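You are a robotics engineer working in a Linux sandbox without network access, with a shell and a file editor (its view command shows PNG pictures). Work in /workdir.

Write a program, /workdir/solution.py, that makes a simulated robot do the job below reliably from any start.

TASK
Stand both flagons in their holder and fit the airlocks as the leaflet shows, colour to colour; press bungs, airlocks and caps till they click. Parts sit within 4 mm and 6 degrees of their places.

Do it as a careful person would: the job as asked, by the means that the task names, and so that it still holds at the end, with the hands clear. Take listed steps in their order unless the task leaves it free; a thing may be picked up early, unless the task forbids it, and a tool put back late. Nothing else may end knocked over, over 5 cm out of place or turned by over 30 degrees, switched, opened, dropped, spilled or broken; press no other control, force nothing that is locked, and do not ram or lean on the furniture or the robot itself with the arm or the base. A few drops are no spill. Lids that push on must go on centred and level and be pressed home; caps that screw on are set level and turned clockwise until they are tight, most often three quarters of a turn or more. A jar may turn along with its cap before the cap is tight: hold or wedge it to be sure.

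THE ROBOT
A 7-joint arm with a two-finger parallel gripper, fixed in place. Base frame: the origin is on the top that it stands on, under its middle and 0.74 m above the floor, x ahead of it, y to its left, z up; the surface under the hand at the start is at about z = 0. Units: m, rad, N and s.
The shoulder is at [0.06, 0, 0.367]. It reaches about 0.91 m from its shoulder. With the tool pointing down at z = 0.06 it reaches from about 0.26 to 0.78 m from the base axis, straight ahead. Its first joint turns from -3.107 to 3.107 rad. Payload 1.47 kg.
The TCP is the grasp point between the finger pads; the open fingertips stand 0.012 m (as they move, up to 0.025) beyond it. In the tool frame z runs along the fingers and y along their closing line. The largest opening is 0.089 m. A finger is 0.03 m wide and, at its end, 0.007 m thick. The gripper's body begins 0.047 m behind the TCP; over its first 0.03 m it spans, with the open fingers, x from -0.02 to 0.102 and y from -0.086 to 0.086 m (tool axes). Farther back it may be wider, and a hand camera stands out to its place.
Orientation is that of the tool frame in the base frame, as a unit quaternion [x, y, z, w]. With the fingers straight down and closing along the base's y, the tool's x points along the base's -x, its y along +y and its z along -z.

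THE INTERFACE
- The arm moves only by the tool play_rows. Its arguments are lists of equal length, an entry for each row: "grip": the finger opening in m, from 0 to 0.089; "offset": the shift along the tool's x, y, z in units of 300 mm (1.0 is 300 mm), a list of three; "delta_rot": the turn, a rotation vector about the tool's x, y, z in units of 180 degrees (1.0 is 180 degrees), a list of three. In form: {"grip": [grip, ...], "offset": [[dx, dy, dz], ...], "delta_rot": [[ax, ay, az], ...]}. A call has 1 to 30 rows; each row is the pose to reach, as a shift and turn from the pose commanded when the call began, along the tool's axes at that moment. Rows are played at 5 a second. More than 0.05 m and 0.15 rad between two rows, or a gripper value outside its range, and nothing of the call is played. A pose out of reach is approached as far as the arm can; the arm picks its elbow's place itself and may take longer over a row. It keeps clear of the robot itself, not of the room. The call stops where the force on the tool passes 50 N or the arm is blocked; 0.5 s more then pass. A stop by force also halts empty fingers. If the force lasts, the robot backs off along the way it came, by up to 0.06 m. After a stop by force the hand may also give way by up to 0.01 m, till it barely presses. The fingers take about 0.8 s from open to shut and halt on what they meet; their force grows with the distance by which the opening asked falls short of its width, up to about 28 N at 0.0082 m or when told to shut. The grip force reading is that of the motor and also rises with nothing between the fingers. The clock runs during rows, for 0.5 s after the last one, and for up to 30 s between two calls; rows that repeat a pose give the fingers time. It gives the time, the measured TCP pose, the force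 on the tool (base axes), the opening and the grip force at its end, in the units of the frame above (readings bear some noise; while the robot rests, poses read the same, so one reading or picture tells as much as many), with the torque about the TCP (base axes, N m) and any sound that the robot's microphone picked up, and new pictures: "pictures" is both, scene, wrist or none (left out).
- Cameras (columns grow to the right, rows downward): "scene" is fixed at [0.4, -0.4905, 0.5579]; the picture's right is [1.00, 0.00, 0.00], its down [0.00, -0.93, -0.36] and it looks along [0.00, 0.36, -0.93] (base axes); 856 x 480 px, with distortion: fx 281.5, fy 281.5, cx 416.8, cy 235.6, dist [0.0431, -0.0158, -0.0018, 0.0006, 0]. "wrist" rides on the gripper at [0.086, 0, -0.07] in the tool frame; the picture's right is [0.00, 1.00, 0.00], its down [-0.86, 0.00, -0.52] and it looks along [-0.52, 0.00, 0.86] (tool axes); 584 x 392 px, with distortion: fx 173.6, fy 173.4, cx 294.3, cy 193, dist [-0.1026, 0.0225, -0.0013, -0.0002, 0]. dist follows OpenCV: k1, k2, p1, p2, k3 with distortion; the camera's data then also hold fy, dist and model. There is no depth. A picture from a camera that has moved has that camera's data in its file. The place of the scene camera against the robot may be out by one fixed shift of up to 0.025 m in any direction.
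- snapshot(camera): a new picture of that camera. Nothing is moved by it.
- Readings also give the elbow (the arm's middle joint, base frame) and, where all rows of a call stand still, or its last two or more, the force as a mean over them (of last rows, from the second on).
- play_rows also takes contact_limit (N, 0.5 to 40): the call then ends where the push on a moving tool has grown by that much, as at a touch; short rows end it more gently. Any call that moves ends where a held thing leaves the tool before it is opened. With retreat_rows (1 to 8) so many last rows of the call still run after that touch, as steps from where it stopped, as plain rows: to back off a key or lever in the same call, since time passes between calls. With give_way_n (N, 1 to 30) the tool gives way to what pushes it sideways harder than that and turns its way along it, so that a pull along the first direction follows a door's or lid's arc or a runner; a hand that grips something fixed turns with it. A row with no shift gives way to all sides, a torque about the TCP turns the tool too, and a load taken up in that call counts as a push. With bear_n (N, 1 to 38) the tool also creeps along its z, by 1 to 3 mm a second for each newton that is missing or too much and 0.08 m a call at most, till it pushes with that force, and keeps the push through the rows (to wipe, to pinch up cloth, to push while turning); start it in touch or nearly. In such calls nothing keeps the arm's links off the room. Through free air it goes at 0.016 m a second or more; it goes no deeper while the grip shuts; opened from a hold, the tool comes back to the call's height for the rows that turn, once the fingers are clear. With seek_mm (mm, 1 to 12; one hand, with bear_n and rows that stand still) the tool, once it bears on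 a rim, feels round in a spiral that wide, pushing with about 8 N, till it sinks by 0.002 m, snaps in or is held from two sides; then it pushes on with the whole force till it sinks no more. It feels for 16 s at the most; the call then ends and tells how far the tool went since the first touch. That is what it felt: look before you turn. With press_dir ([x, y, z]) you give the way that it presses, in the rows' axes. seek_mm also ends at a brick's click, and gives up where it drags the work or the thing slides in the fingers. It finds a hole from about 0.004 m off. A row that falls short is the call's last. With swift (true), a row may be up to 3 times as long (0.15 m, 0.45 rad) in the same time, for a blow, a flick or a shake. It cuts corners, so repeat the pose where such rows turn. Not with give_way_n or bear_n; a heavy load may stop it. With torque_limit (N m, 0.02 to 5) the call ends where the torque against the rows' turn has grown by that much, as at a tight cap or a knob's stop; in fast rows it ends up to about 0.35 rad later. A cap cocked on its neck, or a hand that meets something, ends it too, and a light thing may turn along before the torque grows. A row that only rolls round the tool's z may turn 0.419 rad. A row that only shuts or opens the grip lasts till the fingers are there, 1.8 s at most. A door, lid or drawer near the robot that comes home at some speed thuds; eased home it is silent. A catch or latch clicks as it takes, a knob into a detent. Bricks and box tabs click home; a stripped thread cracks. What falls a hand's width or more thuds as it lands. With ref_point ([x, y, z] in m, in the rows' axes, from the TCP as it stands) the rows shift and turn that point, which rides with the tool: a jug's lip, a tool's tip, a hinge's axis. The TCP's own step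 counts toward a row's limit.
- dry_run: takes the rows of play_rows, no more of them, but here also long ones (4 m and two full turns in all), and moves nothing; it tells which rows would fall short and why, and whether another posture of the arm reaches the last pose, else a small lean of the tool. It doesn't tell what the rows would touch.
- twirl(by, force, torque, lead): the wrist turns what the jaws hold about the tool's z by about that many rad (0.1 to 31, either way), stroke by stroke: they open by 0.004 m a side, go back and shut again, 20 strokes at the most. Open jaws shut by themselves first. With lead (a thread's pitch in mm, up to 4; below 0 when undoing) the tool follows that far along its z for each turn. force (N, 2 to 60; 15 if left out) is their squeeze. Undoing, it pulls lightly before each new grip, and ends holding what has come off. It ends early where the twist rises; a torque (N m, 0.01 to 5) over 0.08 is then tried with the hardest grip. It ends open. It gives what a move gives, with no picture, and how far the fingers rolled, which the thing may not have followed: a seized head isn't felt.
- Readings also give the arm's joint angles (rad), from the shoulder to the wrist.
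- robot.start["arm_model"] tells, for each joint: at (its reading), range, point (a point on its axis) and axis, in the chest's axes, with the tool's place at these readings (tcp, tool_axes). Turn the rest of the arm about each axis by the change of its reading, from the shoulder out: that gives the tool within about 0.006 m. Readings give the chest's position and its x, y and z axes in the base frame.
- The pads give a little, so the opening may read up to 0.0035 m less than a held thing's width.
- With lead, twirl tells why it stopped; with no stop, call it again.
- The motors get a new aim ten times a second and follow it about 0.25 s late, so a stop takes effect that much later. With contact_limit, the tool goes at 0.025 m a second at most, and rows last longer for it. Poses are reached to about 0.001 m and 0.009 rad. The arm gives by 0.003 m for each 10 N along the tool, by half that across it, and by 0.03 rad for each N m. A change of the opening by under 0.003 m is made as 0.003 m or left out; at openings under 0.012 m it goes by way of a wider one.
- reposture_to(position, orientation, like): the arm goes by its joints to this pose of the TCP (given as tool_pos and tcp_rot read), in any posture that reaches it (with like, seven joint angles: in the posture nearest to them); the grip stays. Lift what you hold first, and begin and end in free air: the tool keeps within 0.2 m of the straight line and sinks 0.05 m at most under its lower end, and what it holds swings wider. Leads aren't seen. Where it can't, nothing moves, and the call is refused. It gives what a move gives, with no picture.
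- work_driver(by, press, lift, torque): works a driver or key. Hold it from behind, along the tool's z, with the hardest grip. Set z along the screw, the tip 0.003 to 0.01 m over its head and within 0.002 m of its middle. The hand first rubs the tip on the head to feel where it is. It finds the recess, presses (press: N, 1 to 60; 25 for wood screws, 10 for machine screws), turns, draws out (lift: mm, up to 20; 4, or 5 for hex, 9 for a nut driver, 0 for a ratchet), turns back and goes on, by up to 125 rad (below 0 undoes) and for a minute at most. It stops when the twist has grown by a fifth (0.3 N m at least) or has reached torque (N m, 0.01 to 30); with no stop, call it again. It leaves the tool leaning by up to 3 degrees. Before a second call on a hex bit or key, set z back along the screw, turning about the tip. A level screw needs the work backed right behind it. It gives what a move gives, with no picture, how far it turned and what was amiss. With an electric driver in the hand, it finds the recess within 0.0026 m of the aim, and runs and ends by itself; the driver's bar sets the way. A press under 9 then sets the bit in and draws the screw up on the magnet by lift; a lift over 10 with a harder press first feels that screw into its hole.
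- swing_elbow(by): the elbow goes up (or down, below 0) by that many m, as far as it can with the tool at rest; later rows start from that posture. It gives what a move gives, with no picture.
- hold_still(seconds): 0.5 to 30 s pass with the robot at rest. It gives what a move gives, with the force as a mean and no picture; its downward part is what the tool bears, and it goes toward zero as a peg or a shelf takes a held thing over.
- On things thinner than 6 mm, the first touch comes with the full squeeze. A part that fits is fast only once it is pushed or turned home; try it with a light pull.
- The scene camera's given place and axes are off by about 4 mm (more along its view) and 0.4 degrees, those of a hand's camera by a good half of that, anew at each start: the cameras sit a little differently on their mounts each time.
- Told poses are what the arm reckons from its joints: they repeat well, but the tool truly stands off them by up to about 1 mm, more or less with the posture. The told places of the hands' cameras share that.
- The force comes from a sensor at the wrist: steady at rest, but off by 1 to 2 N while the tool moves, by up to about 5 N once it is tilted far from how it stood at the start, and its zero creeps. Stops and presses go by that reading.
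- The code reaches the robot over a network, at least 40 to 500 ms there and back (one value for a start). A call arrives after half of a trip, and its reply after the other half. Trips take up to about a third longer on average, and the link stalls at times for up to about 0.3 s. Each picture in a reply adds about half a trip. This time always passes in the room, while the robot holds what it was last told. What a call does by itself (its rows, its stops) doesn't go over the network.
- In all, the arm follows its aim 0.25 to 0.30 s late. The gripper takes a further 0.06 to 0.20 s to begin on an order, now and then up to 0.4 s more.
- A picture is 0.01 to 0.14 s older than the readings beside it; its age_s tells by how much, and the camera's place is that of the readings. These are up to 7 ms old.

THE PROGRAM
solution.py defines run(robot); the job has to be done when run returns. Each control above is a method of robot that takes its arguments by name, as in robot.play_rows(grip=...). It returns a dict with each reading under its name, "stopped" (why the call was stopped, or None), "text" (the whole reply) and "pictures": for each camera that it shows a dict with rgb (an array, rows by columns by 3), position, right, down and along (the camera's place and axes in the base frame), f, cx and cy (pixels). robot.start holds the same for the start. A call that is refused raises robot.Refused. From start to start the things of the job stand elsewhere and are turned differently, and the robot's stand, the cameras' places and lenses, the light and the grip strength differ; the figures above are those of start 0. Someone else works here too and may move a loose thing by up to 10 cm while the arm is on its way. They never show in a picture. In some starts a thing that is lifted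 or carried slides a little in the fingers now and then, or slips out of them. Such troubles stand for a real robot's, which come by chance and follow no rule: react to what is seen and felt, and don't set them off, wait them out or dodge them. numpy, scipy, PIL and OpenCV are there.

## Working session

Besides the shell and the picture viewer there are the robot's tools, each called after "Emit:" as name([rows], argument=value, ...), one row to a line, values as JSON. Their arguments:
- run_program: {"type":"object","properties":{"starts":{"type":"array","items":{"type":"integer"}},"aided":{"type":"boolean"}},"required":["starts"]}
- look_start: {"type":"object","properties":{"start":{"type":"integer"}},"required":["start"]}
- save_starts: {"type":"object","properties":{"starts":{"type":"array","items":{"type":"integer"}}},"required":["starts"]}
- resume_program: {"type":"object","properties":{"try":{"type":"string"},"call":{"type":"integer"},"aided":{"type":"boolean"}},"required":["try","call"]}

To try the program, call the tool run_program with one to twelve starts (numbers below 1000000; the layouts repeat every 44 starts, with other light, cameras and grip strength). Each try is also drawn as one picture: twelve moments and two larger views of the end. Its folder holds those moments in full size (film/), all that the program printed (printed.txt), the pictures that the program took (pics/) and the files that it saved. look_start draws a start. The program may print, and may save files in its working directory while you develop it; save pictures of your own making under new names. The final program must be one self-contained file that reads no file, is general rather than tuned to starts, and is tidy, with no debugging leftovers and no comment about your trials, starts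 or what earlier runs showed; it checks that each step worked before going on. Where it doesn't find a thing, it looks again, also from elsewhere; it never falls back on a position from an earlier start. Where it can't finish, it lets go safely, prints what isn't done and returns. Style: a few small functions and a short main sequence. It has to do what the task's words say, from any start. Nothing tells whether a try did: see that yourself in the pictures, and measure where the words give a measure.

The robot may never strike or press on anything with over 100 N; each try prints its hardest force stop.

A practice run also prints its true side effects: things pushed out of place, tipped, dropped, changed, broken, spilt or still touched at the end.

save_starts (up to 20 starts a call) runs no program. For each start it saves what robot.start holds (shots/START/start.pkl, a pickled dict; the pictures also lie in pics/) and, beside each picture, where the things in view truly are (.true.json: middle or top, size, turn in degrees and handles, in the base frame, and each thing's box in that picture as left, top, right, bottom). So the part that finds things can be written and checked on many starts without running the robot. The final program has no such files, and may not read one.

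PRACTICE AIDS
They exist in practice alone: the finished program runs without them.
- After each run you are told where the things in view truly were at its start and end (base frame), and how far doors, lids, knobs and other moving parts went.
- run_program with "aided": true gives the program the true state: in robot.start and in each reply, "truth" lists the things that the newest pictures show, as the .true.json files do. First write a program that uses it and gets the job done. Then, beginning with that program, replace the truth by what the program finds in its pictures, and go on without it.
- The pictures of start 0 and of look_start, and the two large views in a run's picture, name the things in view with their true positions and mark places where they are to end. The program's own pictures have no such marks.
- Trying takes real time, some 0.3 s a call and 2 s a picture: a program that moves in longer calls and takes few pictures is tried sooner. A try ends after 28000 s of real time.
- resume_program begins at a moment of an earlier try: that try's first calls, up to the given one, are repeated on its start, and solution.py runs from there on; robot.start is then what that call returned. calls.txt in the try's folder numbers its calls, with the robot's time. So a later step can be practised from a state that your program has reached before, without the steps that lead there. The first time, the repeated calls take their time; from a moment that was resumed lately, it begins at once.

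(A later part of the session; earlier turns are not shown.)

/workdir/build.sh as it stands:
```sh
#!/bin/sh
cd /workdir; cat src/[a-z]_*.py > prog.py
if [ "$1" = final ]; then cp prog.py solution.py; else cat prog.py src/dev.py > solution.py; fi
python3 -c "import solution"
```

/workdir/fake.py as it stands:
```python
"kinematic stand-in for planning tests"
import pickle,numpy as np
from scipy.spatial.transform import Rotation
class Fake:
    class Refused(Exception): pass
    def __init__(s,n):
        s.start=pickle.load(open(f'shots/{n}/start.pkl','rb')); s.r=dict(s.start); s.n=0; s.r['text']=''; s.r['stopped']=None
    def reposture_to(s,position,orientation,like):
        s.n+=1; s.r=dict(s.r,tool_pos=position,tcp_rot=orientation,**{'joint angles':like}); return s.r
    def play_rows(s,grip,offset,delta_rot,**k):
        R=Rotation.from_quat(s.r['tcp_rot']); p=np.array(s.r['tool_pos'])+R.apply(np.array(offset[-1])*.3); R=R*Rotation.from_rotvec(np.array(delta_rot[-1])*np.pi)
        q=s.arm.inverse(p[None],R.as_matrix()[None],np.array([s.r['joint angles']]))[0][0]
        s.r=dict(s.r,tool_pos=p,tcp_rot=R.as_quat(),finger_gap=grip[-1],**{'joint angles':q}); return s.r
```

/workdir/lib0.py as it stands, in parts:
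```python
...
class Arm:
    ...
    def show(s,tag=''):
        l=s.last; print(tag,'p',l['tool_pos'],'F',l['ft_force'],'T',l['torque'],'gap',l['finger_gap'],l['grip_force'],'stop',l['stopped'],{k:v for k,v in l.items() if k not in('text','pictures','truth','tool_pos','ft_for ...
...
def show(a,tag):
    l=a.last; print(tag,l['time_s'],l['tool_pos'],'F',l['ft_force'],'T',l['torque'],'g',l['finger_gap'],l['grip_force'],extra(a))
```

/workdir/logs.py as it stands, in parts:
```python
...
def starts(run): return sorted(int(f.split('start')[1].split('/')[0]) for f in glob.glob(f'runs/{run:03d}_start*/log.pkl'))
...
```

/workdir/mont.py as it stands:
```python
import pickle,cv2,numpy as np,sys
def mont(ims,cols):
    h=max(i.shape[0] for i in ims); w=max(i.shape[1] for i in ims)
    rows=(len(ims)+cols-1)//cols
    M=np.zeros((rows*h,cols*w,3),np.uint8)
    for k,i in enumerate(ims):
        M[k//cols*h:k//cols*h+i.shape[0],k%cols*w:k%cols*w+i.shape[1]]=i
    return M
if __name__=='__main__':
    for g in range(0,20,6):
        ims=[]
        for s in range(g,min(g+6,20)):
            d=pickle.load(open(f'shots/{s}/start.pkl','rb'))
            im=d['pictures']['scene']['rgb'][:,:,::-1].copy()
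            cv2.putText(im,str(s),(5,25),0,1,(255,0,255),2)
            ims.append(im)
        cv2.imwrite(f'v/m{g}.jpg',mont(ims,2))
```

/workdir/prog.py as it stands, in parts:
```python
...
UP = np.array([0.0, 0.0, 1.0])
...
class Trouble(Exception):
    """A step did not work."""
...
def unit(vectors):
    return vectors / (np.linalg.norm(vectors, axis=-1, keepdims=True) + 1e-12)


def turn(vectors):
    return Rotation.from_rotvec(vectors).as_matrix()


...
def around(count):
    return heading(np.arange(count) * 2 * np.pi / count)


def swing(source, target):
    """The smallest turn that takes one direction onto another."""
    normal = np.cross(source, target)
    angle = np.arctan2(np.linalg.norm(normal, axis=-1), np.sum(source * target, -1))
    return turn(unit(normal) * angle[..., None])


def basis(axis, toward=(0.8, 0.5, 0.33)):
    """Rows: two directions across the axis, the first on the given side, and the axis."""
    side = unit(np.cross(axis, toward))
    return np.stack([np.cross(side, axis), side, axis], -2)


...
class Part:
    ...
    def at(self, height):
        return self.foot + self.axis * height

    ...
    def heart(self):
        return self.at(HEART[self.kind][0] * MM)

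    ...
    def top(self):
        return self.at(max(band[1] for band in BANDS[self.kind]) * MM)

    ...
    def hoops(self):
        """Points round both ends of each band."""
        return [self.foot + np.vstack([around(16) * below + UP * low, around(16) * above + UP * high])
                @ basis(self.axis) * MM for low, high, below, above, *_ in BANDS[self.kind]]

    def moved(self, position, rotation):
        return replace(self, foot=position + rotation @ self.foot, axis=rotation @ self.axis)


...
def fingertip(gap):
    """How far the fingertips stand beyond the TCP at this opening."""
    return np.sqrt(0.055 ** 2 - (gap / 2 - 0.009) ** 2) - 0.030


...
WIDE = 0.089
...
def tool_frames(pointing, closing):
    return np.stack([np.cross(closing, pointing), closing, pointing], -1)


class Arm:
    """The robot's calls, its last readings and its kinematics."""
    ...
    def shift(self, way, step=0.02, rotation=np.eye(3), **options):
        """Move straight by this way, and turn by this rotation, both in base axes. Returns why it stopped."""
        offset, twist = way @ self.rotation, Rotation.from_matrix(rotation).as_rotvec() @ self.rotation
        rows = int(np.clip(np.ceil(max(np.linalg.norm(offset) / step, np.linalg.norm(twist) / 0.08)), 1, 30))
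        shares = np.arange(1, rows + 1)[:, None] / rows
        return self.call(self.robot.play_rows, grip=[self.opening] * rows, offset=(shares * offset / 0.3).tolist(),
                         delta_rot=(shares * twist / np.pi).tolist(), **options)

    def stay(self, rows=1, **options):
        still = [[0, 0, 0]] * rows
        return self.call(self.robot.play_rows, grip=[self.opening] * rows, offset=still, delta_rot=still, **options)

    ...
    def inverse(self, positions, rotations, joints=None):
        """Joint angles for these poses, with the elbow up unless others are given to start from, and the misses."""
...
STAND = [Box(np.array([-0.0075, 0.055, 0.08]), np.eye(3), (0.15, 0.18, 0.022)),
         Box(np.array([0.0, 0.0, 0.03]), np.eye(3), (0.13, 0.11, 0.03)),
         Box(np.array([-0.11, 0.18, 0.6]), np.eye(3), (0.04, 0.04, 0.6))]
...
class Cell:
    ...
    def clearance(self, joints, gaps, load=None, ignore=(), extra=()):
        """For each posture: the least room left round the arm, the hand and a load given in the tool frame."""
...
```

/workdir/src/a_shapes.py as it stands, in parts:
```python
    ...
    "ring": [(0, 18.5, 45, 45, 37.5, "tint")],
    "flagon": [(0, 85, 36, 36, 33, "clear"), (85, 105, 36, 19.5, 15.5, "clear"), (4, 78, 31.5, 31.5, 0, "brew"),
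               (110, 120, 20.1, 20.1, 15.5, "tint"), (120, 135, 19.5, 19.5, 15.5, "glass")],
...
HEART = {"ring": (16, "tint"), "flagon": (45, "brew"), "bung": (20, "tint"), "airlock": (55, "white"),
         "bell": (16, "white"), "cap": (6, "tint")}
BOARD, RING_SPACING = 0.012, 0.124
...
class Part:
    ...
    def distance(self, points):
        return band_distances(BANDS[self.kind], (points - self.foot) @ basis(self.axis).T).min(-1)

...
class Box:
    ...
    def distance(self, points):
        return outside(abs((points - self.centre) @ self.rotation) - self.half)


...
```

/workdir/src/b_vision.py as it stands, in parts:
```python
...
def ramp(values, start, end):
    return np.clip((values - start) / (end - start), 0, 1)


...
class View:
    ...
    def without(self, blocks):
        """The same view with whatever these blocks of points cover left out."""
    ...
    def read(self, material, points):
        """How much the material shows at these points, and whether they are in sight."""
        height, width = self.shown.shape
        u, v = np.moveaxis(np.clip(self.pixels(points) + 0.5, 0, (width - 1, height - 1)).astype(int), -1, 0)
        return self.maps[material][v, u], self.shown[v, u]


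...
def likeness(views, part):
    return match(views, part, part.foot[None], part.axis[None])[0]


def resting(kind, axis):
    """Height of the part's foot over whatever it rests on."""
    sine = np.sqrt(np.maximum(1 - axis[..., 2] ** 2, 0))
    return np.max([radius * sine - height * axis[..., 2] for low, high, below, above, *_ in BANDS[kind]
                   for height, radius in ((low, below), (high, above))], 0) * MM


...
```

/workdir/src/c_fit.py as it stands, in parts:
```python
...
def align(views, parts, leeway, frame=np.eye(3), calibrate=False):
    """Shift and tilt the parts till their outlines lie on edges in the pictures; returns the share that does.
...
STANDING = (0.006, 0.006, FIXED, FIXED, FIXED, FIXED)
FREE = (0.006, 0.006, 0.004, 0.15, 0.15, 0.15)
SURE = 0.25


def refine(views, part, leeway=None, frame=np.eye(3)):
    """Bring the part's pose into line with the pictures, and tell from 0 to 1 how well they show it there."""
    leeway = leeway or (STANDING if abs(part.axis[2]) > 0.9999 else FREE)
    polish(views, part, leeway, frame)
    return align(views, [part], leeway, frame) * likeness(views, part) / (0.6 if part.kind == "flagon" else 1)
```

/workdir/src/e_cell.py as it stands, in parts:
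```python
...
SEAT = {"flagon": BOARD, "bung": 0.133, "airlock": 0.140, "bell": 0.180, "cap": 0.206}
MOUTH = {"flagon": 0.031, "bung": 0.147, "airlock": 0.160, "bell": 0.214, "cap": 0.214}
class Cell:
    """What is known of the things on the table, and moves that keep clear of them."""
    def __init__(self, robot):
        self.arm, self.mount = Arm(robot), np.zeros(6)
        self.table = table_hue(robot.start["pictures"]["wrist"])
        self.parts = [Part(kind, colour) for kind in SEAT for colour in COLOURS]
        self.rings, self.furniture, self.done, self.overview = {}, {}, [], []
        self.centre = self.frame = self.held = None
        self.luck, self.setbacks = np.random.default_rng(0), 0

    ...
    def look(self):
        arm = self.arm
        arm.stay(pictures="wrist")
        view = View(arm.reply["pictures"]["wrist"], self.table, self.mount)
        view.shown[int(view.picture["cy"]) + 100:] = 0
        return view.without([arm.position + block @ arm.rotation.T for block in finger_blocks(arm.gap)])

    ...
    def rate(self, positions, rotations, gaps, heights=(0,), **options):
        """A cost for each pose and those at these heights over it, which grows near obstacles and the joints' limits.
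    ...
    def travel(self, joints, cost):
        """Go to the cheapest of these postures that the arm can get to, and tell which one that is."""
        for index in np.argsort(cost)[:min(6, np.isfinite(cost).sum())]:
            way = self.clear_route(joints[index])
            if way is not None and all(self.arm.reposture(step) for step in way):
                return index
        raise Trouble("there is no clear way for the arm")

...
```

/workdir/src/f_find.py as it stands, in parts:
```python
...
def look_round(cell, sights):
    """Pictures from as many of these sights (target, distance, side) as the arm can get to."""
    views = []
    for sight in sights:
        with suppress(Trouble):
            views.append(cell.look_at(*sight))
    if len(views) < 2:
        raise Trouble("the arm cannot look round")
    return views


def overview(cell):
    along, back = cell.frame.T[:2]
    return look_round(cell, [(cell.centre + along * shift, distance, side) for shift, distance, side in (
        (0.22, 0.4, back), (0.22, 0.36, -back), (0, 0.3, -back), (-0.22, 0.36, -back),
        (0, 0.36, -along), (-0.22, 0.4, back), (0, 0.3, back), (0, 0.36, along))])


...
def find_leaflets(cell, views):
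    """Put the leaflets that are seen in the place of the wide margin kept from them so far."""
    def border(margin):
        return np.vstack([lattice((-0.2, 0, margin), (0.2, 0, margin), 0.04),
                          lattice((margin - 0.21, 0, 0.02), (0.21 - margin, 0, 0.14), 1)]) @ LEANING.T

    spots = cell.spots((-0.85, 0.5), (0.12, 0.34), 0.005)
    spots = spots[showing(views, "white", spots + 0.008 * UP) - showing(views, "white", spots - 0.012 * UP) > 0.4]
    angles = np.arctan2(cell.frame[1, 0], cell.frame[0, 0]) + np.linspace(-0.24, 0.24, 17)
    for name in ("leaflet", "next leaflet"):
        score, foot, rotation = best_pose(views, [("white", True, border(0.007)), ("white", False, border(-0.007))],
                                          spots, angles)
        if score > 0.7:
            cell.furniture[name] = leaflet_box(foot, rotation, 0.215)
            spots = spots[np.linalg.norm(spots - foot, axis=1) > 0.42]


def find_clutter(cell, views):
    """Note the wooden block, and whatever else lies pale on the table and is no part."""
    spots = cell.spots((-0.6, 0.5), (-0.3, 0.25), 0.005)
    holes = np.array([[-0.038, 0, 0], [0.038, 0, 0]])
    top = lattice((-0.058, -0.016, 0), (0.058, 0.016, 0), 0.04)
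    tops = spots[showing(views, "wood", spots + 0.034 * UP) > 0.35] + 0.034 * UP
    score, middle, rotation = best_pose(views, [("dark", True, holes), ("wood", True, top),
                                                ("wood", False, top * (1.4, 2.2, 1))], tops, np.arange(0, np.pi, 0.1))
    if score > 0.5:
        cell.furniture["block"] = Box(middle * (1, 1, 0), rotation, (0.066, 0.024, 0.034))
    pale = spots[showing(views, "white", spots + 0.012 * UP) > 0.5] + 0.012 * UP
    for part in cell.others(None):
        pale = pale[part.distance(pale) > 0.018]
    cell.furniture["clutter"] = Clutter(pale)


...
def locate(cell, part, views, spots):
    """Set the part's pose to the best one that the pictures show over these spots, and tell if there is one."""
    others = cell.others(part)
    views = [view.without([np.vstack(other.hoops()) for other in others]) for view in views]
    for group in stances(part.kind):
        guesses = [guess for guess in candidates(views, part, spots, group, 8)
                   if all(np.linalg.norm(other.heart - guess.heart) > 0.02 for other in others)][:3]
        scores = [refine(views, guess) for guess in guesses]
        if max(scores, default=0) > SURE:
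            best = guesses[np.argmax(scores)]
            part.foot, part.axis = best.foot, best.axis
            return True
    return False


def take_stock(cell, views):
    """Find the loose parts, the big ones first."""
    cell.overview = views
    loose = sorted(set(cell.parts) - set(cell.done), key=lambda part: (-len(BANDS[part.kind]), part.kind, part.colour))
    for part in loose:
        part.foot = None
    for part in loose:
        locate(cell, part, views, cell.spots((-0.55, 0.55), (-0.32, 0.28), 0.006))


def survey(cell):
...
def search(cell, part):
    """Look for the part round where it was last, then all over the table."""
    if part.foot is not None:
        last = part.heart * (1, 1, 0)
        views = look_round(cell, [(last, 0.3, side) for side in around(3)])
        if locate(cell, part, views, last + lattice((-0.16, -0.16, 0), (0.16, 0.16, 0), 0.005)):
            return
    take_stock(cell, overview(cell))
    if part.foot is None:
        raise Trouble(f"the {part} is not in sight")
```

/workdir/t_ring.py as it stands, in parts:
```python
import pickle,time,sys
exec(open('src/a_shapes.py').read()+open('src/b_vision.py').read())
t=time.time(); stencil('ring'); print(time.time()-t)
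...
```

```bash
cd /workdir && python3 - <<'EOF'
c=open('src/c_fit.py').read()
c=c.replace('''SURE = 0.25
''','''SURE = {"flagon": 0.12, "bung": 0.25, "airlock": 0.18, "bell": 0.32, "cap": 0.28}
''')
c=c.replace('''and tell from 0 to 1 how well they show it there."""''','''and tell how well they show it there: over 1 is enough."""''')
c=c.replace('''/ (0.6 if part.kind == "flagon" else 1)''','''/ SURE[part.kind]''')
open('src/c_fit.py','w').write(c)
f=open('src/f_find.py').read()
f=f.replace("max(scores, default=0) > SURE:","max(scores, default=0) > 1:")
f=f.replace('''    if part.foot is not None:
        last''','''    views = []
    if part.foot is not None:
        last''').replace("take_stock(cell, overview(cell))","take_stock(cell, views + overview(cell))")
f=f.replace("    cell.overview = views\n","").replace("    find_clutter(cell, views)\n","    find_clutter(cell, views)\n")
f=f.replace("if score > 0.5:","if score > 0.7:")
open('src/f_find.py','w').write(f)
e=open('src/e_cell.py').read()
e=e.replace("self.rings, self.furniture, self.done, self.overview = {}, {}, [], []","self.rings, self.furniture, self.done = {}, {}, []")
open('src/e_cell.py','w').write(e)
EOF
cat > src/g_hand.py <<'EOF'
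# ---------------------------------------------------------------- taking and putting

# Where the pads may sit on each part: from height, to height, and the width there.
HOLDS = {"flagon": [(0.108, 0.135, 0.040), (0.035, 0.085, 0.072)], "bung": [(0.016, 0.027, 0.037)],
         "airlock": [(0.040, 0.074, 0.034), (0.054, 0.074, 0.034)], "bell": [(0.020, 0.032, 0.022)],
         "cap": [(0.002, 0.011, 0.041)]}
HOVER = 0.09


@dataclass
class Grip:
    """A way to hold a part: where, how far the hand leans off its axis, which way round, and how wide it opens."""
    low: float
    width: float
    lean: float
    inset: float
    flip: int
    play: float

    def poses(self, part, sides):
        """Tool positions and rotations for a hand that comes from each of these sides."""
        sides = unit(sides - np.outer(sides @ part.axis, part.axis))
        pointing = -part.axis * np.cos(self.lean) - sides * np.sin(self.lean)
        edge = sides * np.cos(self.lean) - part.axis * np.sin(self.lean)
        tips = part.at(self.low) - sides * self.inset - edge * 0.015
        return tips - pointing * fingertip(self.width), tool_frames(pointing, self.flip * np.cross(part.axis, sides))

    def load(self, part, side):
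        """The part in the tool frame, once it is held."""
        position, rotation = (item[0] for item in self.poses(part, side[None]))
        return part.moved(-position @ rotation, rotation.T)


def upright(part):
    return abs(part.axis[2]) > 0.8


def grips(part, goal):
    """The grips that suit both the part's pose and its goal, the handiest first, each with a cost."""
    flat = not (upright(part) and upright(goal))
    holds = HOLDS[part.kind][::-1 if part.kind == "flagon" and flat else 1][:1 if part.kind == "flagon" else None]
    for rank, (play, (low, high, width)) in enumerate(product((0.022, 0.010), holds)):
        for order, lean in enumerate(np.radians((60, 45, 75, 90) if flat else (0, 15, 30, 45))):
            inset = min(0.015 * (lean * 4 / np.pi - 1), width / 2 - 0.003 - 0.03 * np.cos(lean) if flat else 1)
            if low + max(-inset, 0) * np.tan(lean) < high - 0.004:
                for flip in (1, -1) if lean else (1,):
                    yield 1.5 * rank + order, Grip(low, width, lean, inset, flip, min(play, WIDE - width))


def placings(load, goal):
    """Tool positions and rotations that bring the load to the goal, from every side that suits the goal."""
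    first = swing(load.axis, goal.axis + 1e-9)
    if upright(goal):
        rotations = turn(np.outer(np.arange(24) * np.pi / 12, goal.axis)) @ first
    else:
        rotations = np.stack([basis(goal.axis, UP).T @ basis(load.axis, -UP)])
    return goal.foot - rotations @ load.foot, rotations


def rate_placings(cell, load, goals, gaps, **options):
    poses = [placings(load, goal) for goal in goals]
    positions, rotations = (np.concatenate(items) for items in zip(*poses))
    return cell.rate(positions, rotations, gaps, **options)


def choose_grip(cell, part, goals, **options):
    """The best grip for taking the part to one of the goals, the sides it may come from, and postures over them."""
    sides = around(24) if upright(part) else unit(UP + np.outer((0, 0.2, -0.2), np.cross(UP, part.axis)))
    best, least = None, np.inf
    for bias, grip in sorted(grips(part, goals[0]), key=lambda entry: entry[0]):
        if bias + 1 >= least:
            break
        gaps = [grip.width, grip.width + grip.play]
        joints, cost = cell.rate(*grip.poses(part, sides), gaps, (0, 0.03, HOVER), ignore=[part], **options)
        if bias + cost.min() < least:
            total = bias + cost.min() + rate_placings(cell, grip.load(part, sides[0]), goals, gaps[:1], heights=(0, 0.05),
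                                                      ignore=[part] + cell.stack(part.colour))[1].min()
            if total < least:
                best, least = (grip, sides, joints, cost), total
    return best


def close_in(cell, part, grip, side):
    """Come down on the part in stages, checking each time where it is."""
    arm, views = cell.arm, []
    for height in (0.035, 0, 0):
        others = [np.vstack(other.hoops()) for other in cell.others(part) if other.top[2] > part.heart[2] + 0.04]
        views.append(cell.look().without(others))
        seen = replace(part)
        if refine(views, seen) < 1 or likeness(views[-1:], seen) < 0.5 or np.linalg.norm(seen.heart - part.heart) > 0.012:
            raise Trouble(f"the {part} is not where it was")
        part.foot, part.axis = seen.foot, seen.axis
        position, rotation = (item[0] for item in grip.poses(part, side[None]))
        if arm.shift(position + UP * height - arm.position, 0.005, rotation @ arm.rotation.T, contact_limit=6):
            raise Trouble(f"the fingers met something by the {part}")


def pick(cell, part, goals):
    """Take the part in a grip that lets it be put at one of the goals."""
    arm, choice = cell.arm, choose_grip(cell, part, goals)
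    if not choice:
        raise Trouble(f"there is no room to take the {part}")
    grip, sides, joints, cost = choice
    arm.grip(grip.width + grip.play)
    side = sides[cell.travel(joints, cost)]
    close_in(cell, part, grip, side)
    arm.grip(0)
    if not -0.007 < arm.gap - grip.width < 0.003:
        raise Trouble(f"the fingers did not close on the {part}")
    cell.held = grip.load(part, side)
    part.foot = None
    if stopped := arm.shift(UP * 0.05, 0.01):
        raise Trouble(f"the {part} did not come up ({stopped})")


def load_pose(cell):
    return cell.held.moved(cell.arm.position, cell.arm.rotation)


def sight_load(cell, view):
    """Measure how the part sits in the fingers. A small difference is taken to lie sideways."""
    expected, seen = load_pose(cell), load_pose(cell)
    if refine([view], seen, (0.004, 0.004, 0.004, 0.06, 0.06, 0.06)) < 1:
        return
    if abs(seen.heart - expected.heart)[2] < 0.002 and np.linalg.norm(seen.axis - expected.axis) < 0.04:
        seen = expected
        align([view], [seen], STANDING)
    cell.held = seen.moved(-cell.arm.position @ cell.arm.rotation, cell.arm.rotation.T)


def bring(cell, foot, axis, **options):
    """Move the load's foot to this point, and turn it onto this axis."""
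    arm, load = cell.arm, load_pose(cell)
    rotation = swing(load.axis, axis)
    return arm.shift(foot - rotation @ (load.foot - arm.position) - arm.position, 0.004, rotation, **options)


def release(cell, part):
    """Let go of the part where it is, and draw the hand up clear of it."""
    arm, load = cell.arm, load_pose(cell)
    arm.grip(arm.gap + 0.014)
    part.foot, part.axis, cell.held = load.foot, load.axis, None
    arm.shift(UP * 0.05, 0.01)


def insert(cell, part):
    """Carry the held part over its mouth, line it up by sight, and let it in."""
    arm, stack, seat = cell.arm, cell.stack(part.colour), cell.seat(part)
    rise = MOUTH[part.kind] - SEAT[part.kind]
    cell.travel(*rate_placings(cell, cell.held, [seat], [arm.gap + 0.014], heights=(0, rise + 0.035), ignore=stack))
    view = cell.look()
    sight_load(cell, view)
    seat = cell.seat(part)
    if bring(cell, seat.at(rise + 0.004), UP, contact_limit=5):
        raise Trouble(f"the {part} met something on its way in")
    depth = rise - 0.014 if part.kind == "bell" else rise + 0.001
    arm.shift(-UP * (depth + 0.004), 0.0005, contact_limit=3 if part.kind == "flagon" else 2)
    if load_pose(cell).foot[2] > MOUTH[part.kind] - depth / 2:
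        arm.stay(10, bear_n=3, seek_mm=5, press_dir=(-UP @ arm.rotation).tolist())
    if load_pose(cell).foot[2] > MOUTH[part.kind] - depth / 2:
        raise Trouble(f"the {part} did not go in")
    release(cell, part)
    part.foot[2], part.axis = SEAT[part.kind], UP


def inspect(cell, part):
    """Check by sight that the part stands on its seat, and note just where."""
    seen = replace(part)
    if refine([cell.look()], seen) < 1 or np.linalg.norm(seen.foot - cell.seat(part).foot) > 0.006:
        raise Trouble(f"the {part} does not sit in its place")
    part.foot = seen.foot


def press(cell, part):
    """Push on the part's top with the fingertips till it clicks, holding the hand against the arm's sideways give."""
    arm, gap, clicks = cell.arm, 0.022, cell.arm.clicks
    rotations = tool_frames(np.tile(-UP, (24, 1)), around(24))
    positions = np.tile(part.top + UP * fingertip(gap), (24, 1))
    cell.travel(*cell.rate(positions, rotations, [gap, arm.gap], (0, 0.04), ignore=cell.stack(part.colour) + [part]))
    inspect(cell, part)
    arm.grip(gap)
    aim = part.top + UP * fingertip(gap)
    arm.shift(aim + UP * 0.008 - arm.position, 0.008, contact_limit=6)
    arm.stay(2)
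    rest, push = arm.force, np.zeros(3)
    while arm.clicks == clicks and push[2] < 45 and arm.position[2] > aim[2] - 0.005:
        sideways = (aim - arm.position + push / 6700) * (1, 1, 0)
        if arm.shift(sideways - UP * (0.002 if push[2] < 30 else 0.001), 0.001):
            break
        push = arm.force - rest
    arm.shift(UP * 0.05, 0.005)
    if arm.clicks == clicks:
        raise Trouble(f"the {part} did not click")


EOF
cat > src/z_main.py <<'EOF'
def fit(cell, part):
    if part.foot is None:
        search(cell, part)
    pick(cell, part, [cell.seat(part)])
    clicks = cell.arm.clicks
    insert(cell, part)
    if part.kind in ("bung", "airlock", "cap") and cell.arm.clicks == clicks:
        press(cell, part)
    elif part.kind != "bell":
        inspect(cell, part)
    cell.done.append(part)


def run(robot):
    cell = Cell(robot)
    survey(cell)
    for part in cell.parts:
        fit(cell, part)
EOF
cat > src/dev.py <<'EOF'


import pickle as _pk, time as _tm, sys as _sys
np.set_printoptions(precision=1,suppress=True,linewidth=200)
_LOG=[]; _TR=[]; _S={}
def _tags(n=3,skip=2):
    f=_sys._getframe(skip); tag=[]
    while f and len(tag)<n:
        if not f.f_code.co_name.startswith(('_','<')): tag.append(f.f_code.co_name)
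        f=f.f_back
    return tag
def _say(*a): _TR.append(' '.join(str(x) for x in a))
def _truth(r):
    t=r.get('truth') or []; return t.get('things',t) if isinstance(t,dict) else t
_LEN=dict(flagon=.135,bung=.027,airlock=.074,bell=.032,cap=.011)
def _err(p):
    X=[x for x in _S.get('truth',[]) if x['name'].split()[-1]==p.kind and (p.kind=='bell' or (x['name'][0]=='r')==(p.colour=='red'))]
    if not X: return ''
    c=p.at(_LEN[p.kind]/2); x=min(X,key=lambda x:np.linalg.norm(c-x['centre'])); return f"err {(c-x['centre'])*1e3} truetilt {x['tilt']}"
_look=Cell.look
def _look2(self):
    v=_look(self); r=self.arm.reply; _S['truth']=_truth(r); _S['cell']=self
    ok,png=cv2.imencode('.png',v.picture['rgb'],[cv2.IMWRITE_PNG_COMPRESSION,1])
    _say('LOOK',len(_LOG),*_tags(2))
    _LOG.append(dict(pic={k:x for k,x in v.picture.items() if k!='rgb'},png=png,p=self.arm.position,R=self.arm.rotation,gap=self.arm.gap,q=self.arm.joints,truth=r.get('truth'),t=r['time_s'],mount=self.mount.copy(),table=self.table,tag=_tags(),
        held=self.held and dict(vars(self.held)),parts=[{k:copy(x) for k,x in vars(p).items()} for p in self.parts],done=[self.parts.index(p) for p in self.done],centre=self.centre,frame=self.frame,furniture=dict(self.furniture) and {k:dict(vars(x)) for k,x in self.furniture.items()}))
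    return v
Cell.look=_look2
_call=Arm.call
def _call2(self,control,**k):
    _S['n']=_S.get('n',0)+1
    try: s=_call(self,control,**k)
    except self.robot.Refused as e:
        _say(' ',_S['n'],*_tags(3),'REFUSED',str(e)[:150]); raise
    if 'pictures' not in k:
        extra=[l for l in self.reply['text'].splitlines() if any(w in l for w in ('heard','went since','sank','short'))]
        _say(' ',_S['n'],*_tags(2),'p',self.position*1e3,'F',self.force,'gap %.1f'%(self.gap*1e3),s or '',*extra)
    return s
Arm.call=_call2
def _wrap(name,show):
    f=globals()[name]
    def _g(*a,**k):
        try: r=f(*a,**k)
        except Trouble as t:
            _say('!!',name,t); raise
        m=show(r,*a)
        if m: _say(name,m)
        return r
    globals()[name]=_g
_wrap('refine',lambda r,views,p,*a: (len(views)<5 or r>1) and f'{p} n{len(views)} {r:.1f} foot {p.foot*1e3} tilt {np.degrees(np.arccos(np.clip(p.axis[2],-1,1))):.1f} {_err(p)}')
_wrap('choose_grip',lambda r,cell,p,*a: f'{p} '+(f'lean {np.degrees(r[0].lean):.0f} flip {r[0].flip} low {r[0].low} play {r[0].play} cost {r[3].min():.1f}' if r else 'none'))
_wrap('sight_load',lambda r,cell,*a: f'{load_pose(cell).foot*1e3} {load_pose(cell).axis*57.3} {_err(load_pose(cell))}')
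for _n in ('pick','insert','press','inspect','search'): _wrap(_n,lambda r,cell,p,*a: f'{p} ok')
_run=run
def run(robot):
    _LOG.clear(); _TR.clear(); _S.clear(); t=_tm.time(); c=_tm.process_time()
    try: _run(robot)
    finally:
        _say('real %.0f cpu %.0f'%(_tm.time()-t,_tm.process_time()-c))
        _pk.dump(_LOG,open('log.pkl','wb')); open('trace.txt','w').write('\n'.join(_TR)+'\n')
EOF
./build.sh; python3 t_inv.py
```

```text
0: 0.97 0.93 0.87 [ 1. 32.  1.] 2 1 1 1 1 1 1 2 - 1 block [0. 1.] 2 [-0.005  0.326] [-0.67   0.321] 987
2: 0.92 0.84 0.88 [ 0. 22.  1.] 1 2 1 1 2 1 2 1 2 1 block [-0.  1.] 2 [-0.013  0.301] [-0.665  0.321] 1502
7: 0.97 0.88 0.75 [ 0. 22.  1.] 1 1 2 2 2 1 2 1 1 2 block [5. 2.] -11 [0.042 0.326] [-0.66   0.321] 1197
9: 0.90 0.84 0.86 [ 0. 19.  1.] 1 1 1 1 1 1 0 2 1 1 block [1. 0.] 2 [-0.047  0.311] [-0.66   0.321] 1392
13: 0.97 0.92 0.81 [ 0. 22.  1.] 1 1 1 1 1 1 0 1 1 1 block [2. 3.] -2 [0.038 0.306] [-0.67   0.321] 1221
15: 0.98 0.90 0.93 [ 1. 21.  1.] 2 2 2 3 2 2 2 3 2 2 block [-2.  0.] 2 [0.119 0.296] [-0.675  0.326] 1237
22: 0.88 0.78 0.86 [ 0. 23.  1.] 1 1 2 2 1 2 1 2 2 2 block [1. 0.] -3 [-0.     0.321] [-0.66   0.321] 1219
23: 0.97 0.91 0.89 [ 0. 23.  1.] 3 2 2 3 2 2 0 2 2 2 block [-0. -2.] 3 [0.097 0.306] [-0.675  0.326] 1426
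24: 0.92 0.81 0.85 [ 0. 23.  1.] 1 2 2 1 2 1 2 2 1 2 block [-3. -1.] -2 [-0.051  0.306] [-0.665  0.321] 1583
25: 0.97 0.92 0.90 [ 0. 20.  1.] 1 3 2 2 1 2 2 2 2 2 block [-1. -1.] 0 [0.028 0.331] [-0.665  0.321] 1030
27: 0.98 0.90 0.89 [ 0. 22.  1.] 1 1 1 1 1 1 1 1 1 1 block [ 0. -1.] 2 [-0.     0.321] [-0.675  0.326] 903
42: 0.93 0.91 0.87 [ 0. 19.  1.] 2 1 1 1 1 2 1 1 2 2 block [1. 2.] 3 [-0.665  0.321] [-0.025  0.336] 1217
```

```bash
cd /workdir && sed -i 's/    if score > 0.7:\n        cell.furniture\["block"\]/X/' src/f_find.py && python3 - <<'EOF'
f=open('/workdir/src/f_find.py').read()
f=f.replace('''    if score > 0.7:
        cell.furniture["block"]''','''    if score > 0.6:
        cell.furniture["block"]''')
open('/workdir/src/f_find.py','w').write(f)
EOF
./build.sh; cat > t_grip.py <<'EOF'
from logs import *
import time,sys
from fake import Fake
for s in starts(20):
    cell=pickle.load(open(f'v/cell{s}.pkl','rb')); cell.arm=Arm(Fake(s)); t=time.time(); o=[]
    for p in cell.parts:
        seat=cell.seat(p)
        if p.foot is None: o.append('?')
        else:
            c=choose_grip(cell,p,[seat])
            o.append('%s:'%p.kind[:2]+('NONE' if not c else '%.0f%s%s/%.0f'%(np.degrees(c[0].lean),'+-'[c[0].flip<0],'t' if c[0].play<.012 else '',c[3].min())))
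        p.foot,p.axis=seat.foot,UP; cell.done.append(p)
    print(s,'%.0fs'%(time.time()-t),*o)
EOF
python3 t_grip.py
```

```text
0 4s fl:30-/1 fl:0+/0 bu:0+/0 bu:0+/0 ai:60+/13 ai:75-/6 be:45-t/7 be:15+/2 ? ca:0+/0
2 3s fl:15-/1 fl:0+/1 bu:15-/1 bu:15-/1 ai:NONE ai:60+/1 be:30-/2 be:30-/1 ca:15-/1 ca:0+/1
7 4s fl:0+/0 fl:0+/0 bu:0+/0 bu:NONE ai:NONE ai:30-/1 be:15-/1 be:0+/0 ca:0+/1 ca:15-/1
9 5s fl:45-/0 fl:15+/0 bu:30-/4 bu:45-/3 ai:90+/0 ai:60+/3 be:0+/0 be:15+/1 ca:15-/2 ca:0+/1
13 5s fl:0+/0 fl:0+/0 bu:0+/0 bu:15+/1 ai:NONE ai:NONE be:15+/1 be:15-/1 ca:0+/0 ca:30-/1
15 5s fl:0+/1 fl:0+/0 bu:0+/0 bu:15-/0 ai:NONE ai:NONE be:0+/1 be:0+/0 ca:45+/3 ca:30-/1
22 3s fl:30-/0 fl:0+/0 bu:0+/0 bu:0+/2 ai:NONE ai:75-/2 be:0+/0 be:15+/1 ca:15+/1 ca:15-/1
23 4s fl:30+/0 fl:15-/1 bu:0+/1 bu:0+/0 ai:NONE ai:60+/1 be:30-/1 be:0+/1 ca:15-/1 ca:15-/5
24 3s fl:15-/1 fl:0+/1 bu:0+/2 bu:0+/0 ai:NONE ai:NONE be:15+/2 be:15-/0 ca:0+/0 ca:15-/1
25 3s fl:30+/0 fl:15+/1 bu:0+/0 bu:0+/0 ai:NONE ai:NONE be:30-/2 be:0+/0 ca:0+/0 ca:0+/0
27 3s fl:45-/1 fl:0+/0 bu:0+/0 bu:0+/0 ai:60+/0 ai:75+/5 be:15-/1 be:15-/1 ca:0+/1 ca:0+/1
42 4s fl:0+/1 fl:15-/0 bu:0+/0 bu:30-/0 ai:60+/1 ai:NONE be:0+/0 be:45-/2 ca:15-/1 ca:15-/3
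```

```bash
cd /workdir && cat > t_why.py <<'EOF'
from logs import *
import time,sys
from fake import Fake
def why(cell,p,grip,side):
    P,R=grip.poses(p,side[None]); o=[]
    for h in (0,.09):
        q,miss=cell.arm.inverse(P+UP*h,R); sl=np.minimum(q-cell.arm.low,cell.arm.high-q)[0]
        if miss[0]>.001 or sl.min()<.1: return f'IK h{h} miss {miss[0]:.3f} j{sl.argmin()+1}'
        allt={**{f'stand{i}':b for i,b in enumerate(STAND)},**cell.furniture,**{'ring'+k:v for k,v in cell.rings.items()},**{str(x):x for x in cell.others(p)}}
        g=[grip.width,grip.width+grip.play]
        base=cell.clearance(q,g,ignore=list(allt.values())+[p])[0]
        if base<.005: o.append(f'table/col {base*1e3:.0f}')
        for n,t in allt.items():
            r=cell.clearance(q,g,ignore=[x for x in allt.values() if x is not t]+[p])[0]
            if r<min(.005,base): o.append(f'{n} {r*1e3:.0f}')
    return ', '.join(o) or 'ok'
if __name__=='__main__':
  for s in starts(20):
    cell=pickle.load(open(f'v/cell{s}.pkl','rb')); cell.arm=Arm(Fake(s))
    for p in cell.parts:
        seat=cell.seat(p)
        if p.kind=='airlock' and not upright(p) and not choose_grip(cell,p,[seat]):
            print(s,p,p.heart,p.axis)
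            for b,g in grips(p,seat):
                if g.play<.012 and g.low<.05 and g.flip==1 and round(np.degrees(g.lean)) in (45,90): print('    %.0f'%np.degrees(g.lean),why(cell,p,g,UP),'| place %.1f'%rate_placings(cell,g.load(p,UP),[seat],[g.width],heights=(0,.05),ignore=[p]+cell.stack(p.colour))[1].min())
        p.foot,p.axis=seat.foot,UP; cell.done.append(p)
EOF
python3 t_why.py
```

```text
2 yellow airlock [ 0.325 -0.243  0.018] [ 0.674 -0.739  0.006]
    45 table/col -2 | place 0.2
    90 red airlock -1 | place 0.4
13 yellow airlock [ 0.141 -0.412  0.018] [ 0.001 -1.     0.01 ]
    45 table/col -1, board -7, block -17, ringyellow -2, yellow flagon -26, yellow bung -11, red airlock -13, yellow flagon -12, yellow bung -12 | place 0.1
    90 board -7, block -12, yellow flagon -14, red flagon -15, yellow bung -3, red bung -8, yellow bung 4 | place 0.4
15 red airlock [0.265 0.642 0.018] [ 0.664 -0.748  0.011]
    45 table/col -1, block -9, yellow bell -4 | place 0.2
    90 yellow airlock -8 | place 1.4
22 yellow airlock [ 0.046 -0.351  0.018] [0.547 0.837 0.008]
    45 table/col -1, block -5 | place 0.2
    90 block -8 | place 0.4
23 yellow airlock [ 0.509 -0.111  0.03 ] [-0.801  0.598  0.015]
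    45 board 2, clutter -6, ringyellow -1, yellow flagon -32, yellow bung -26, yellow flagon -11, yellow bung -12 | place 0.4
    90 board 4, ringyellow 3, ringred 4, yellow flagon -18, red flagon -10, yellow bung -9, red bung -14 | place 1.9
24 yellow airlock [ 0.282 -0.349  0.021] [-0.92   0.352  0.17 ]
    45 board 5, ringred 3, red flagon -20, red bung -7, red cap -1, red flagon -2, red bung -7 | place 0.2
    90 board -1, red flagon -11, red cap -1 | place 0.4
24 red airlock [ 0.132 -0.427  0.017] [0.956 0.293 0.013]
    45 table/col -1, board -13, ringred -10, red flagon -52, red bung -49, red flagon -13, red bung -13 | place 0.2
    90 board 2, block -2, red flagon -15, red bung -14 | place 0.9
25 yellow airlock [0.837 0.151 0.017] [ 0.98  -0.201  0.002]
    45 IK h0 miss 0.939 j2 | place 0.1
    90 IK h0 miss 0.463 j4 | place 0.8
25 red airlock [0.462 0.331 0.017] [ 0.817 -0.577  0.015]
    45 table/col -1, board -13, block -11, ringred -11, yellow flagon -28, red flagon -54, yellow bung -9, red bung -63, yellow airlock -11, yellow flagon -13, red flagon -13, yellow bung -12, red bung -13, yellow airlock -13 | place 0.2
    90 block -11, yellow flagon -13, yellow bung 0, yellow airlock -5, yellow airlock 1 | place 0.4
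42 red airlock [ 0.39  -0.22   0.034] [0.999 0.04  0.006]
    45 ringyellow -3, yellow flagon -15, yellow flagon -2, yellow bung 4 | place 1.0
    90 ringyellow -3, yellow flagon -23, yellow bung -36, yellow airlock -70, yellow flagon -5, yellow bung -2, yellow airlock -11 | place 3.4
```

```bash
cd /workdir && python3 - <<'EOF'
a=open('src/a_shapes.py').read()
a=a.replace('''    "flagon": [(0, 85''','''    "tower": [(0, 110, 44, 44, 0, "clear"), (110, 215, 30, 30, 0, "clear")],
    "flagon": [(0, 85''')
a=a.replace('''"bell": (16, "white"), "cap": (6, "tint")}''','''"bell": (16, "white"), "cap": (6, "tint"), "tower": (100, "clear")}''')
open('src/a_shapes.py','w').write(a)
g=open('src/g_hand.py').read()
old=g[g.index('# Where the pads may sit'):g.index('HOVER = 0.09')]
g=g.replace(old,'''# Where the pads may sit on each part: from height, to height, and the width there. The spare holds only move it.
HOLDS = {"flagon": [(0.108, 0.135, 0.040)], "bung": [(0.016, 0.027, 0.037)], "cap": [(0.002, 0.011, 0.041)],
         "airlock": [(0.040, 0.074, 0.034), (0.054, 0.074, 0.034)], "bell": [(0.020, 0.032, 0.022)]}
SPARE_HOLDS = {"flagon": [(0.035, 0.085, 0.072)], "airlock": [(-0.004, 0.031, 0.014), (0.025, 0.074, 0.034)]}
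''')
old=g[g.index('def grips(part, goal)'):g.index('def placings')]
g=g.replace(old,'''def grips(part, goal):
    """The grips that suit both the part's pose and its goal, each with a cost."""
    holds, leans = HOLDS[part.kind], (60, 45, 75, 90)
    if upright(part) and upright(goal):
        leans = (0, 15, 30, 45)
    elif part.kind == "flagon":
        holds, leans = SPARE_HOLDS[part.kind], (75, 90)
    elif not upright(part) and not upright(goal):
        holds, leans = holds + SPARE_HOLDS.get(part.kind, []), (90, 75, 105, 60, 120, 45, 135)
    for (rank, (low, high, width)), (order, lean) in product(enumerate(holds), enumerate(np.radians(leans))):
        inset = 0.015 * (lean * 4 / np.pi - 1)
        if leans[0]:
            inset = min(inset, width / 2 - 0.003 - 0.03 * max(np.cos(lean), 0))
        if low + max(-inset, 0) * np.tan(lean) < high - 0.004 and (low > 0 or order == 0):
            for flip, play in product((1, -1) if lean else (1,), (0.022, 0.010)):
                yield rank + order + 2 * (play < 0.02), Grip(low, width, lean, inset, flip, min(play, WIDE - width))


''')
g=g.replace('''def choose_grip(cell, part, goals, **options):''','''def choose_grip(cell, part, goals, gone=(), extra=()):''')
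g=g.replace('''(0, 0.03, HOVER), ignore=[part], **options)''','''(0, 0.03, HOVER), ignore=[part, *gone], extra=extra)''')
g=g.replace('''ignore=[part] + cell.stack(part.colour))[1].min()''','''ignore=[part, *gone, *cell.stack(part.colour)])[1].min()''')
g=g.replace('''def insert(cell, part):''','''def free_places(cell, part, near):
    """Poses for the part on a bare stretch of table within easy reach."""
    spots = cell.spots((-0.4, 0.4), (-0.2, 0.16), 0.02)
    things = [*STAND, *cell.furniture.values(), *cell.others(part)]
    room = np.min([thing.distance(spots + 0.015 * UP) for thing in things]
                  + [np.linalg.norm(spots - ring.foot, axis=1) - 0.08 for ring in cell.rings.values()], 0)
    cost = (10 * ramp(room, 0.11, 0) + 10 * ramp(abs(np.linalg.norm(spots, axis=1) - 0.48), 0.12, 0.3)
            + 3 * np.linalg.norm(spots - near, axis=1) + cell.setbacks * cell.luck.random(len(spots)))
    axes = around(12) if part.kind == "airlock" else [UP]
    return [replace(part, foot=spots[cost.argmin()] - axis * (0.04, 0.04, 0) + UP * resting(part.kind, axis), axis=axis)
            for axis in axes]


def put_down(cell, part):
    """Set the held part down on a bare stretch of table."""
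    arm = cell.arm
    cell.travel(*rate_placings(cell, cell.held, free_places(cell, part, arm.position), [arm.gap + 0.014], heights=(0, 0.03)))
    arm.shift(-UP * 0.04, 0.002, contact_limit=3)
    release(cell, part)


def insert(cell, part):''')
open('src/g_hand.py','w').write(g)
EOF
cat > src/z_main.py <<'EOF'
def set_aside(cell, part):
    """Move the part, or first the neighbour that hems it in, to a bare stretch of table."""
    if not choose_grip(cell, part, free_places(cell, part, part.heart)):
        part = min(set(cell.others(part)) - set(cell.done), key=lambda other: other.distance(part.heart))
    pick(cell, part, free_places(cell, part, part.heart))
    put_down(cell, part)


def make_room(cell):
    """Move aside what is in the flagons' way, or could not be taken once they stand."""
    towers = [replace(ring, kind="tower") for ring in cell.rings.values()]
    for index, part in enumerate(cell.parts):
        while part.kind != "flagon" and part.foot is not None and not choose_grip(
                cell, part, [cell.seat(part)], cell.parts[:index], towers):
            set_aside(cell, part)


def fit(cell, part):
    if part.foot is None:
        search(cell, part)
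    while not choose_grip(cell, part, [cell.seat(part)]):
        set_aside(cell, part)
    pick(cell, part, [cell.seat(part)])
    clicks = cell.arm.clicks
    insert(cell, part)
    if part.kind in ("bung", "airlock", "cap") and cell.arm.clicks == clicks:
        press(cell, part)
    elif part.kind != "bell":
        inspect(cell, part)
    cell.done.append(part)


def run(robot):
    cell = Cell(robot)
    survey(cell)
    make_room(cell)
    for part in cell.parts:
        fit(cell, part)
EOF
./build.sh; cat > t_grip.py <<'EOF'
from logs import *
import time,sys,prog
from fake import Fake
def d(p,c): return '%s%s:'%(p.colour[0],p.kind[:2])+('NONE' if not c else '%.0f%s%s%s/%.0f'%(np.degrees(c[0].lean),'+-'[c[0].flip<0],'t' if c[0].play<.012 else '','@%d'%(c[0].low*1e3) if p.kind=='airlock' else '',c[3].min()))
def pick(cell,p,goals):
    c=choose_grip(cell,p,goals); o.append('['+d(p,c)+']')
    if not c: raise Trouble
    G=goals; cost=rate_placings(cell,c[0].load(p,c[1][0]),G,[c[0].width],heights=(0,.03),ignore=[p])[1]; g=G[cost.argmin()%len(G)]; p.foot,p.axis=g.foot,g.axis
prog.pick=pick; prog.put_down=lambda *a:None
def plan(cell):
    global o
    o=[]
    try:
        make_room(cell); o.append('|')
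        for p in cell.parts:
            seat=cell.seat(p)
            if p.foot is None: o.append('?')
            else:
                while not (c:=choose_grip(cell,p,[seat])): set_aside(cell,p)
                if c[3].min()>4 or p.kind=='airlock': o.append(d(p,c))
            p.foot,p.axis=seat.foot,UP; cell.done.append(p)
    except Trouble: o.append('FAIL')
    return o
if __name__=='__main__':
  for s in starts(20):
    cell=pickle.load(open(f'v/cell{s}.pkl','rb')); cell.arm=Arm(Fake(s)); t=time.time()
    r=plan(cell); print(s,'%.0fs'%(time.time()-t),*r)
EOF
python3 t_grip.py
```

```text
Still running in the background as job /tmp/bash_jobs.1000/04cd4d9fcf65 (pid 3512).
```

```bash
cd /workdir && kill -- -$(cat /tmp/bash_jobs.1000/04cd4d9fcf65/pid); cat /tmp/bash_jobs.1000/04cd4d9fcf65/stdout; sed -i 's/    if not c: raise Trouble/    if not c or len(o)>8: raise Trouble/' t_grip.py; timeout 500 python3 -u t_grip.py
```

```text
0 7s | yai:60+@40/13 rai:75-@54/6 ybe:45-t/7 ?
2 10s [yai:90+t@-4/2] | yai:60+@54/1 rai:60+@40/1
7 10s [rai:45-@40/1] [yai:45-@40/1] | rbu:30-/5 yai:60-@40/0 rai:60+@40/1
9 10s | yai:90+@40/0 rai:60+@54/3
13 30s [rai:60+@40/1] [rfl:0+/0] [rbe:0+/0] [rfl:0+/0] [rfl:0+/0] [rfl:0+/0] [rfl:0+/0] [rfl:0+/0] [rfl:0+/0] FAIL
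15 9s [yai:60+@40/1] [rai:90+@-4/1] [yca:30+/0] | yai:60+@40/0 rai:75+@40/0
22 9s [yai:90-t@-4/3] | yai:60+@40/0 rai:75-@54/2
23 12s [yai:75-@40/9] | yai:60-@40/0 rai:60+@40/1 rca:15-/5
24 12s [yai:90+@-4/0] [rai:45-t@40/10] | yai:60+@40/1 rai:60-@40/0
25 14s [yfl:30+/0] [yai:120-@40/1] [rai:90+@-4/1] | yai:90-@40/7 rai:60-@40/2
27 6s | yai:60+@40/0 rai:75+@40/5
42 12s [rai:90+t@25/8] | yai:60+@40/1 rai:60-@40/1
```

```bash
cd /workdir && python3 - <<'EOF'
g=open('src/g_hand.py').read()
g=g.replace('''    play: float

    def poses(self, part, sides):
        """Tool positions and rotations for a hand that comes from each of these sides."""
''','''    play: float
    endways: bool = False

    def poses(self, part, sides):
        """Tool positions and rotations for a hand that comes from each of these sides."""
        if self.endways:
            sides = np.cross(sides, part.axis)
            part = replace(part, foot=part.at(self.width / 2), axis=basis(part.axis, UP)[0])
''')
g=g.replace('''(90, 75, 105, 60, 120, 45, 135)
''','''(90, 75, 105, 60, 120, 45, 135)
        for flip in (1, -1) if part.kind == "airlock" else ():
            yield 5, Grip(-0.012, 0.074, 0, -0.015, flip, WIDE - 0.074, endways=True)
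''')
open('src/g_hand.py','w').write(g)
z=open('src/z_main.py').read()
z=z.replace('''        while part.kind != "flagon" and part.foot is not None and not choose_grip(
                cell, part, [cell.seat(part)], cell.parts[:index], towers):''','''        while part.kind != "flagon" and part.foot is not None and np.linalg.norm(
                part.heart - cell.centre) < 0.25 and not choose_grip(cell, part, [cell.seat(part)], cell.parts[:index], towers):''')
open('src/z_main.py','w').write(z)
EOF
./build.sh; cat > t_dbg.py <<'EOF'
from t_why import *
import t_grip
for s in (13,25):
    cell=pickle.load(open(f'v/cell{s}.pkl','rb')); cell.arm=Arm(Fake(s)); print(s,*t_grip.plan(cell))
cell=pickle.load(open(f'v/cell0.pkl','rb')); cell.arm=Arm(Fake(0))
for p in cell.parts[:4]:
    seat=cell.seat(p); p.foot,p.axis=seat.foot,UP; cell.done.append(p)
p=cell.parts[4]; print(p.heart,p.axis)
for b,g in grips(p,cell.seat(p)):
    if g.play>.012 and g.low<.05: print('    %.0f'%np.degrees(g.lean),g.flip,why(cell,p,g,UP),'| place %.1f'%rate_placings(cell,g.load(p,UP),[cell.seat(p)],[g.width],heights=(0,.05),ignore=[p]+cell.stack(p.colour))[1].min())
EOF
timeout 500 python3 -u t_dbg.py
```

```text
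13 [yai:0+@-12/10] [rai:60+@40/1] | yai:60+@40/0 rai:60+@40/0
25 [rai:90-@-4/0] | [yai:120-@40/1] yai:60+@40/9 rai:60-@40/1
[ 0.303 -0.164  0.018] [-0.139  0.99   0.001]
    60 1 table/col 1 | place 0.3
    60 -1 IK h0 miss 0.000 j7 | place 0.3
    45 1 table/col -2, table/col 5 | place 0.2
    45 -1 IK h0 miss 0.000 j7 | place 0.3
    75 1 table/col -12 | place 0.4
    75 -1 table/col -12 | place 0.4
    90 1 table/col 2 | place 0.4
    90 -1 table/col 2 | place 0.4
```

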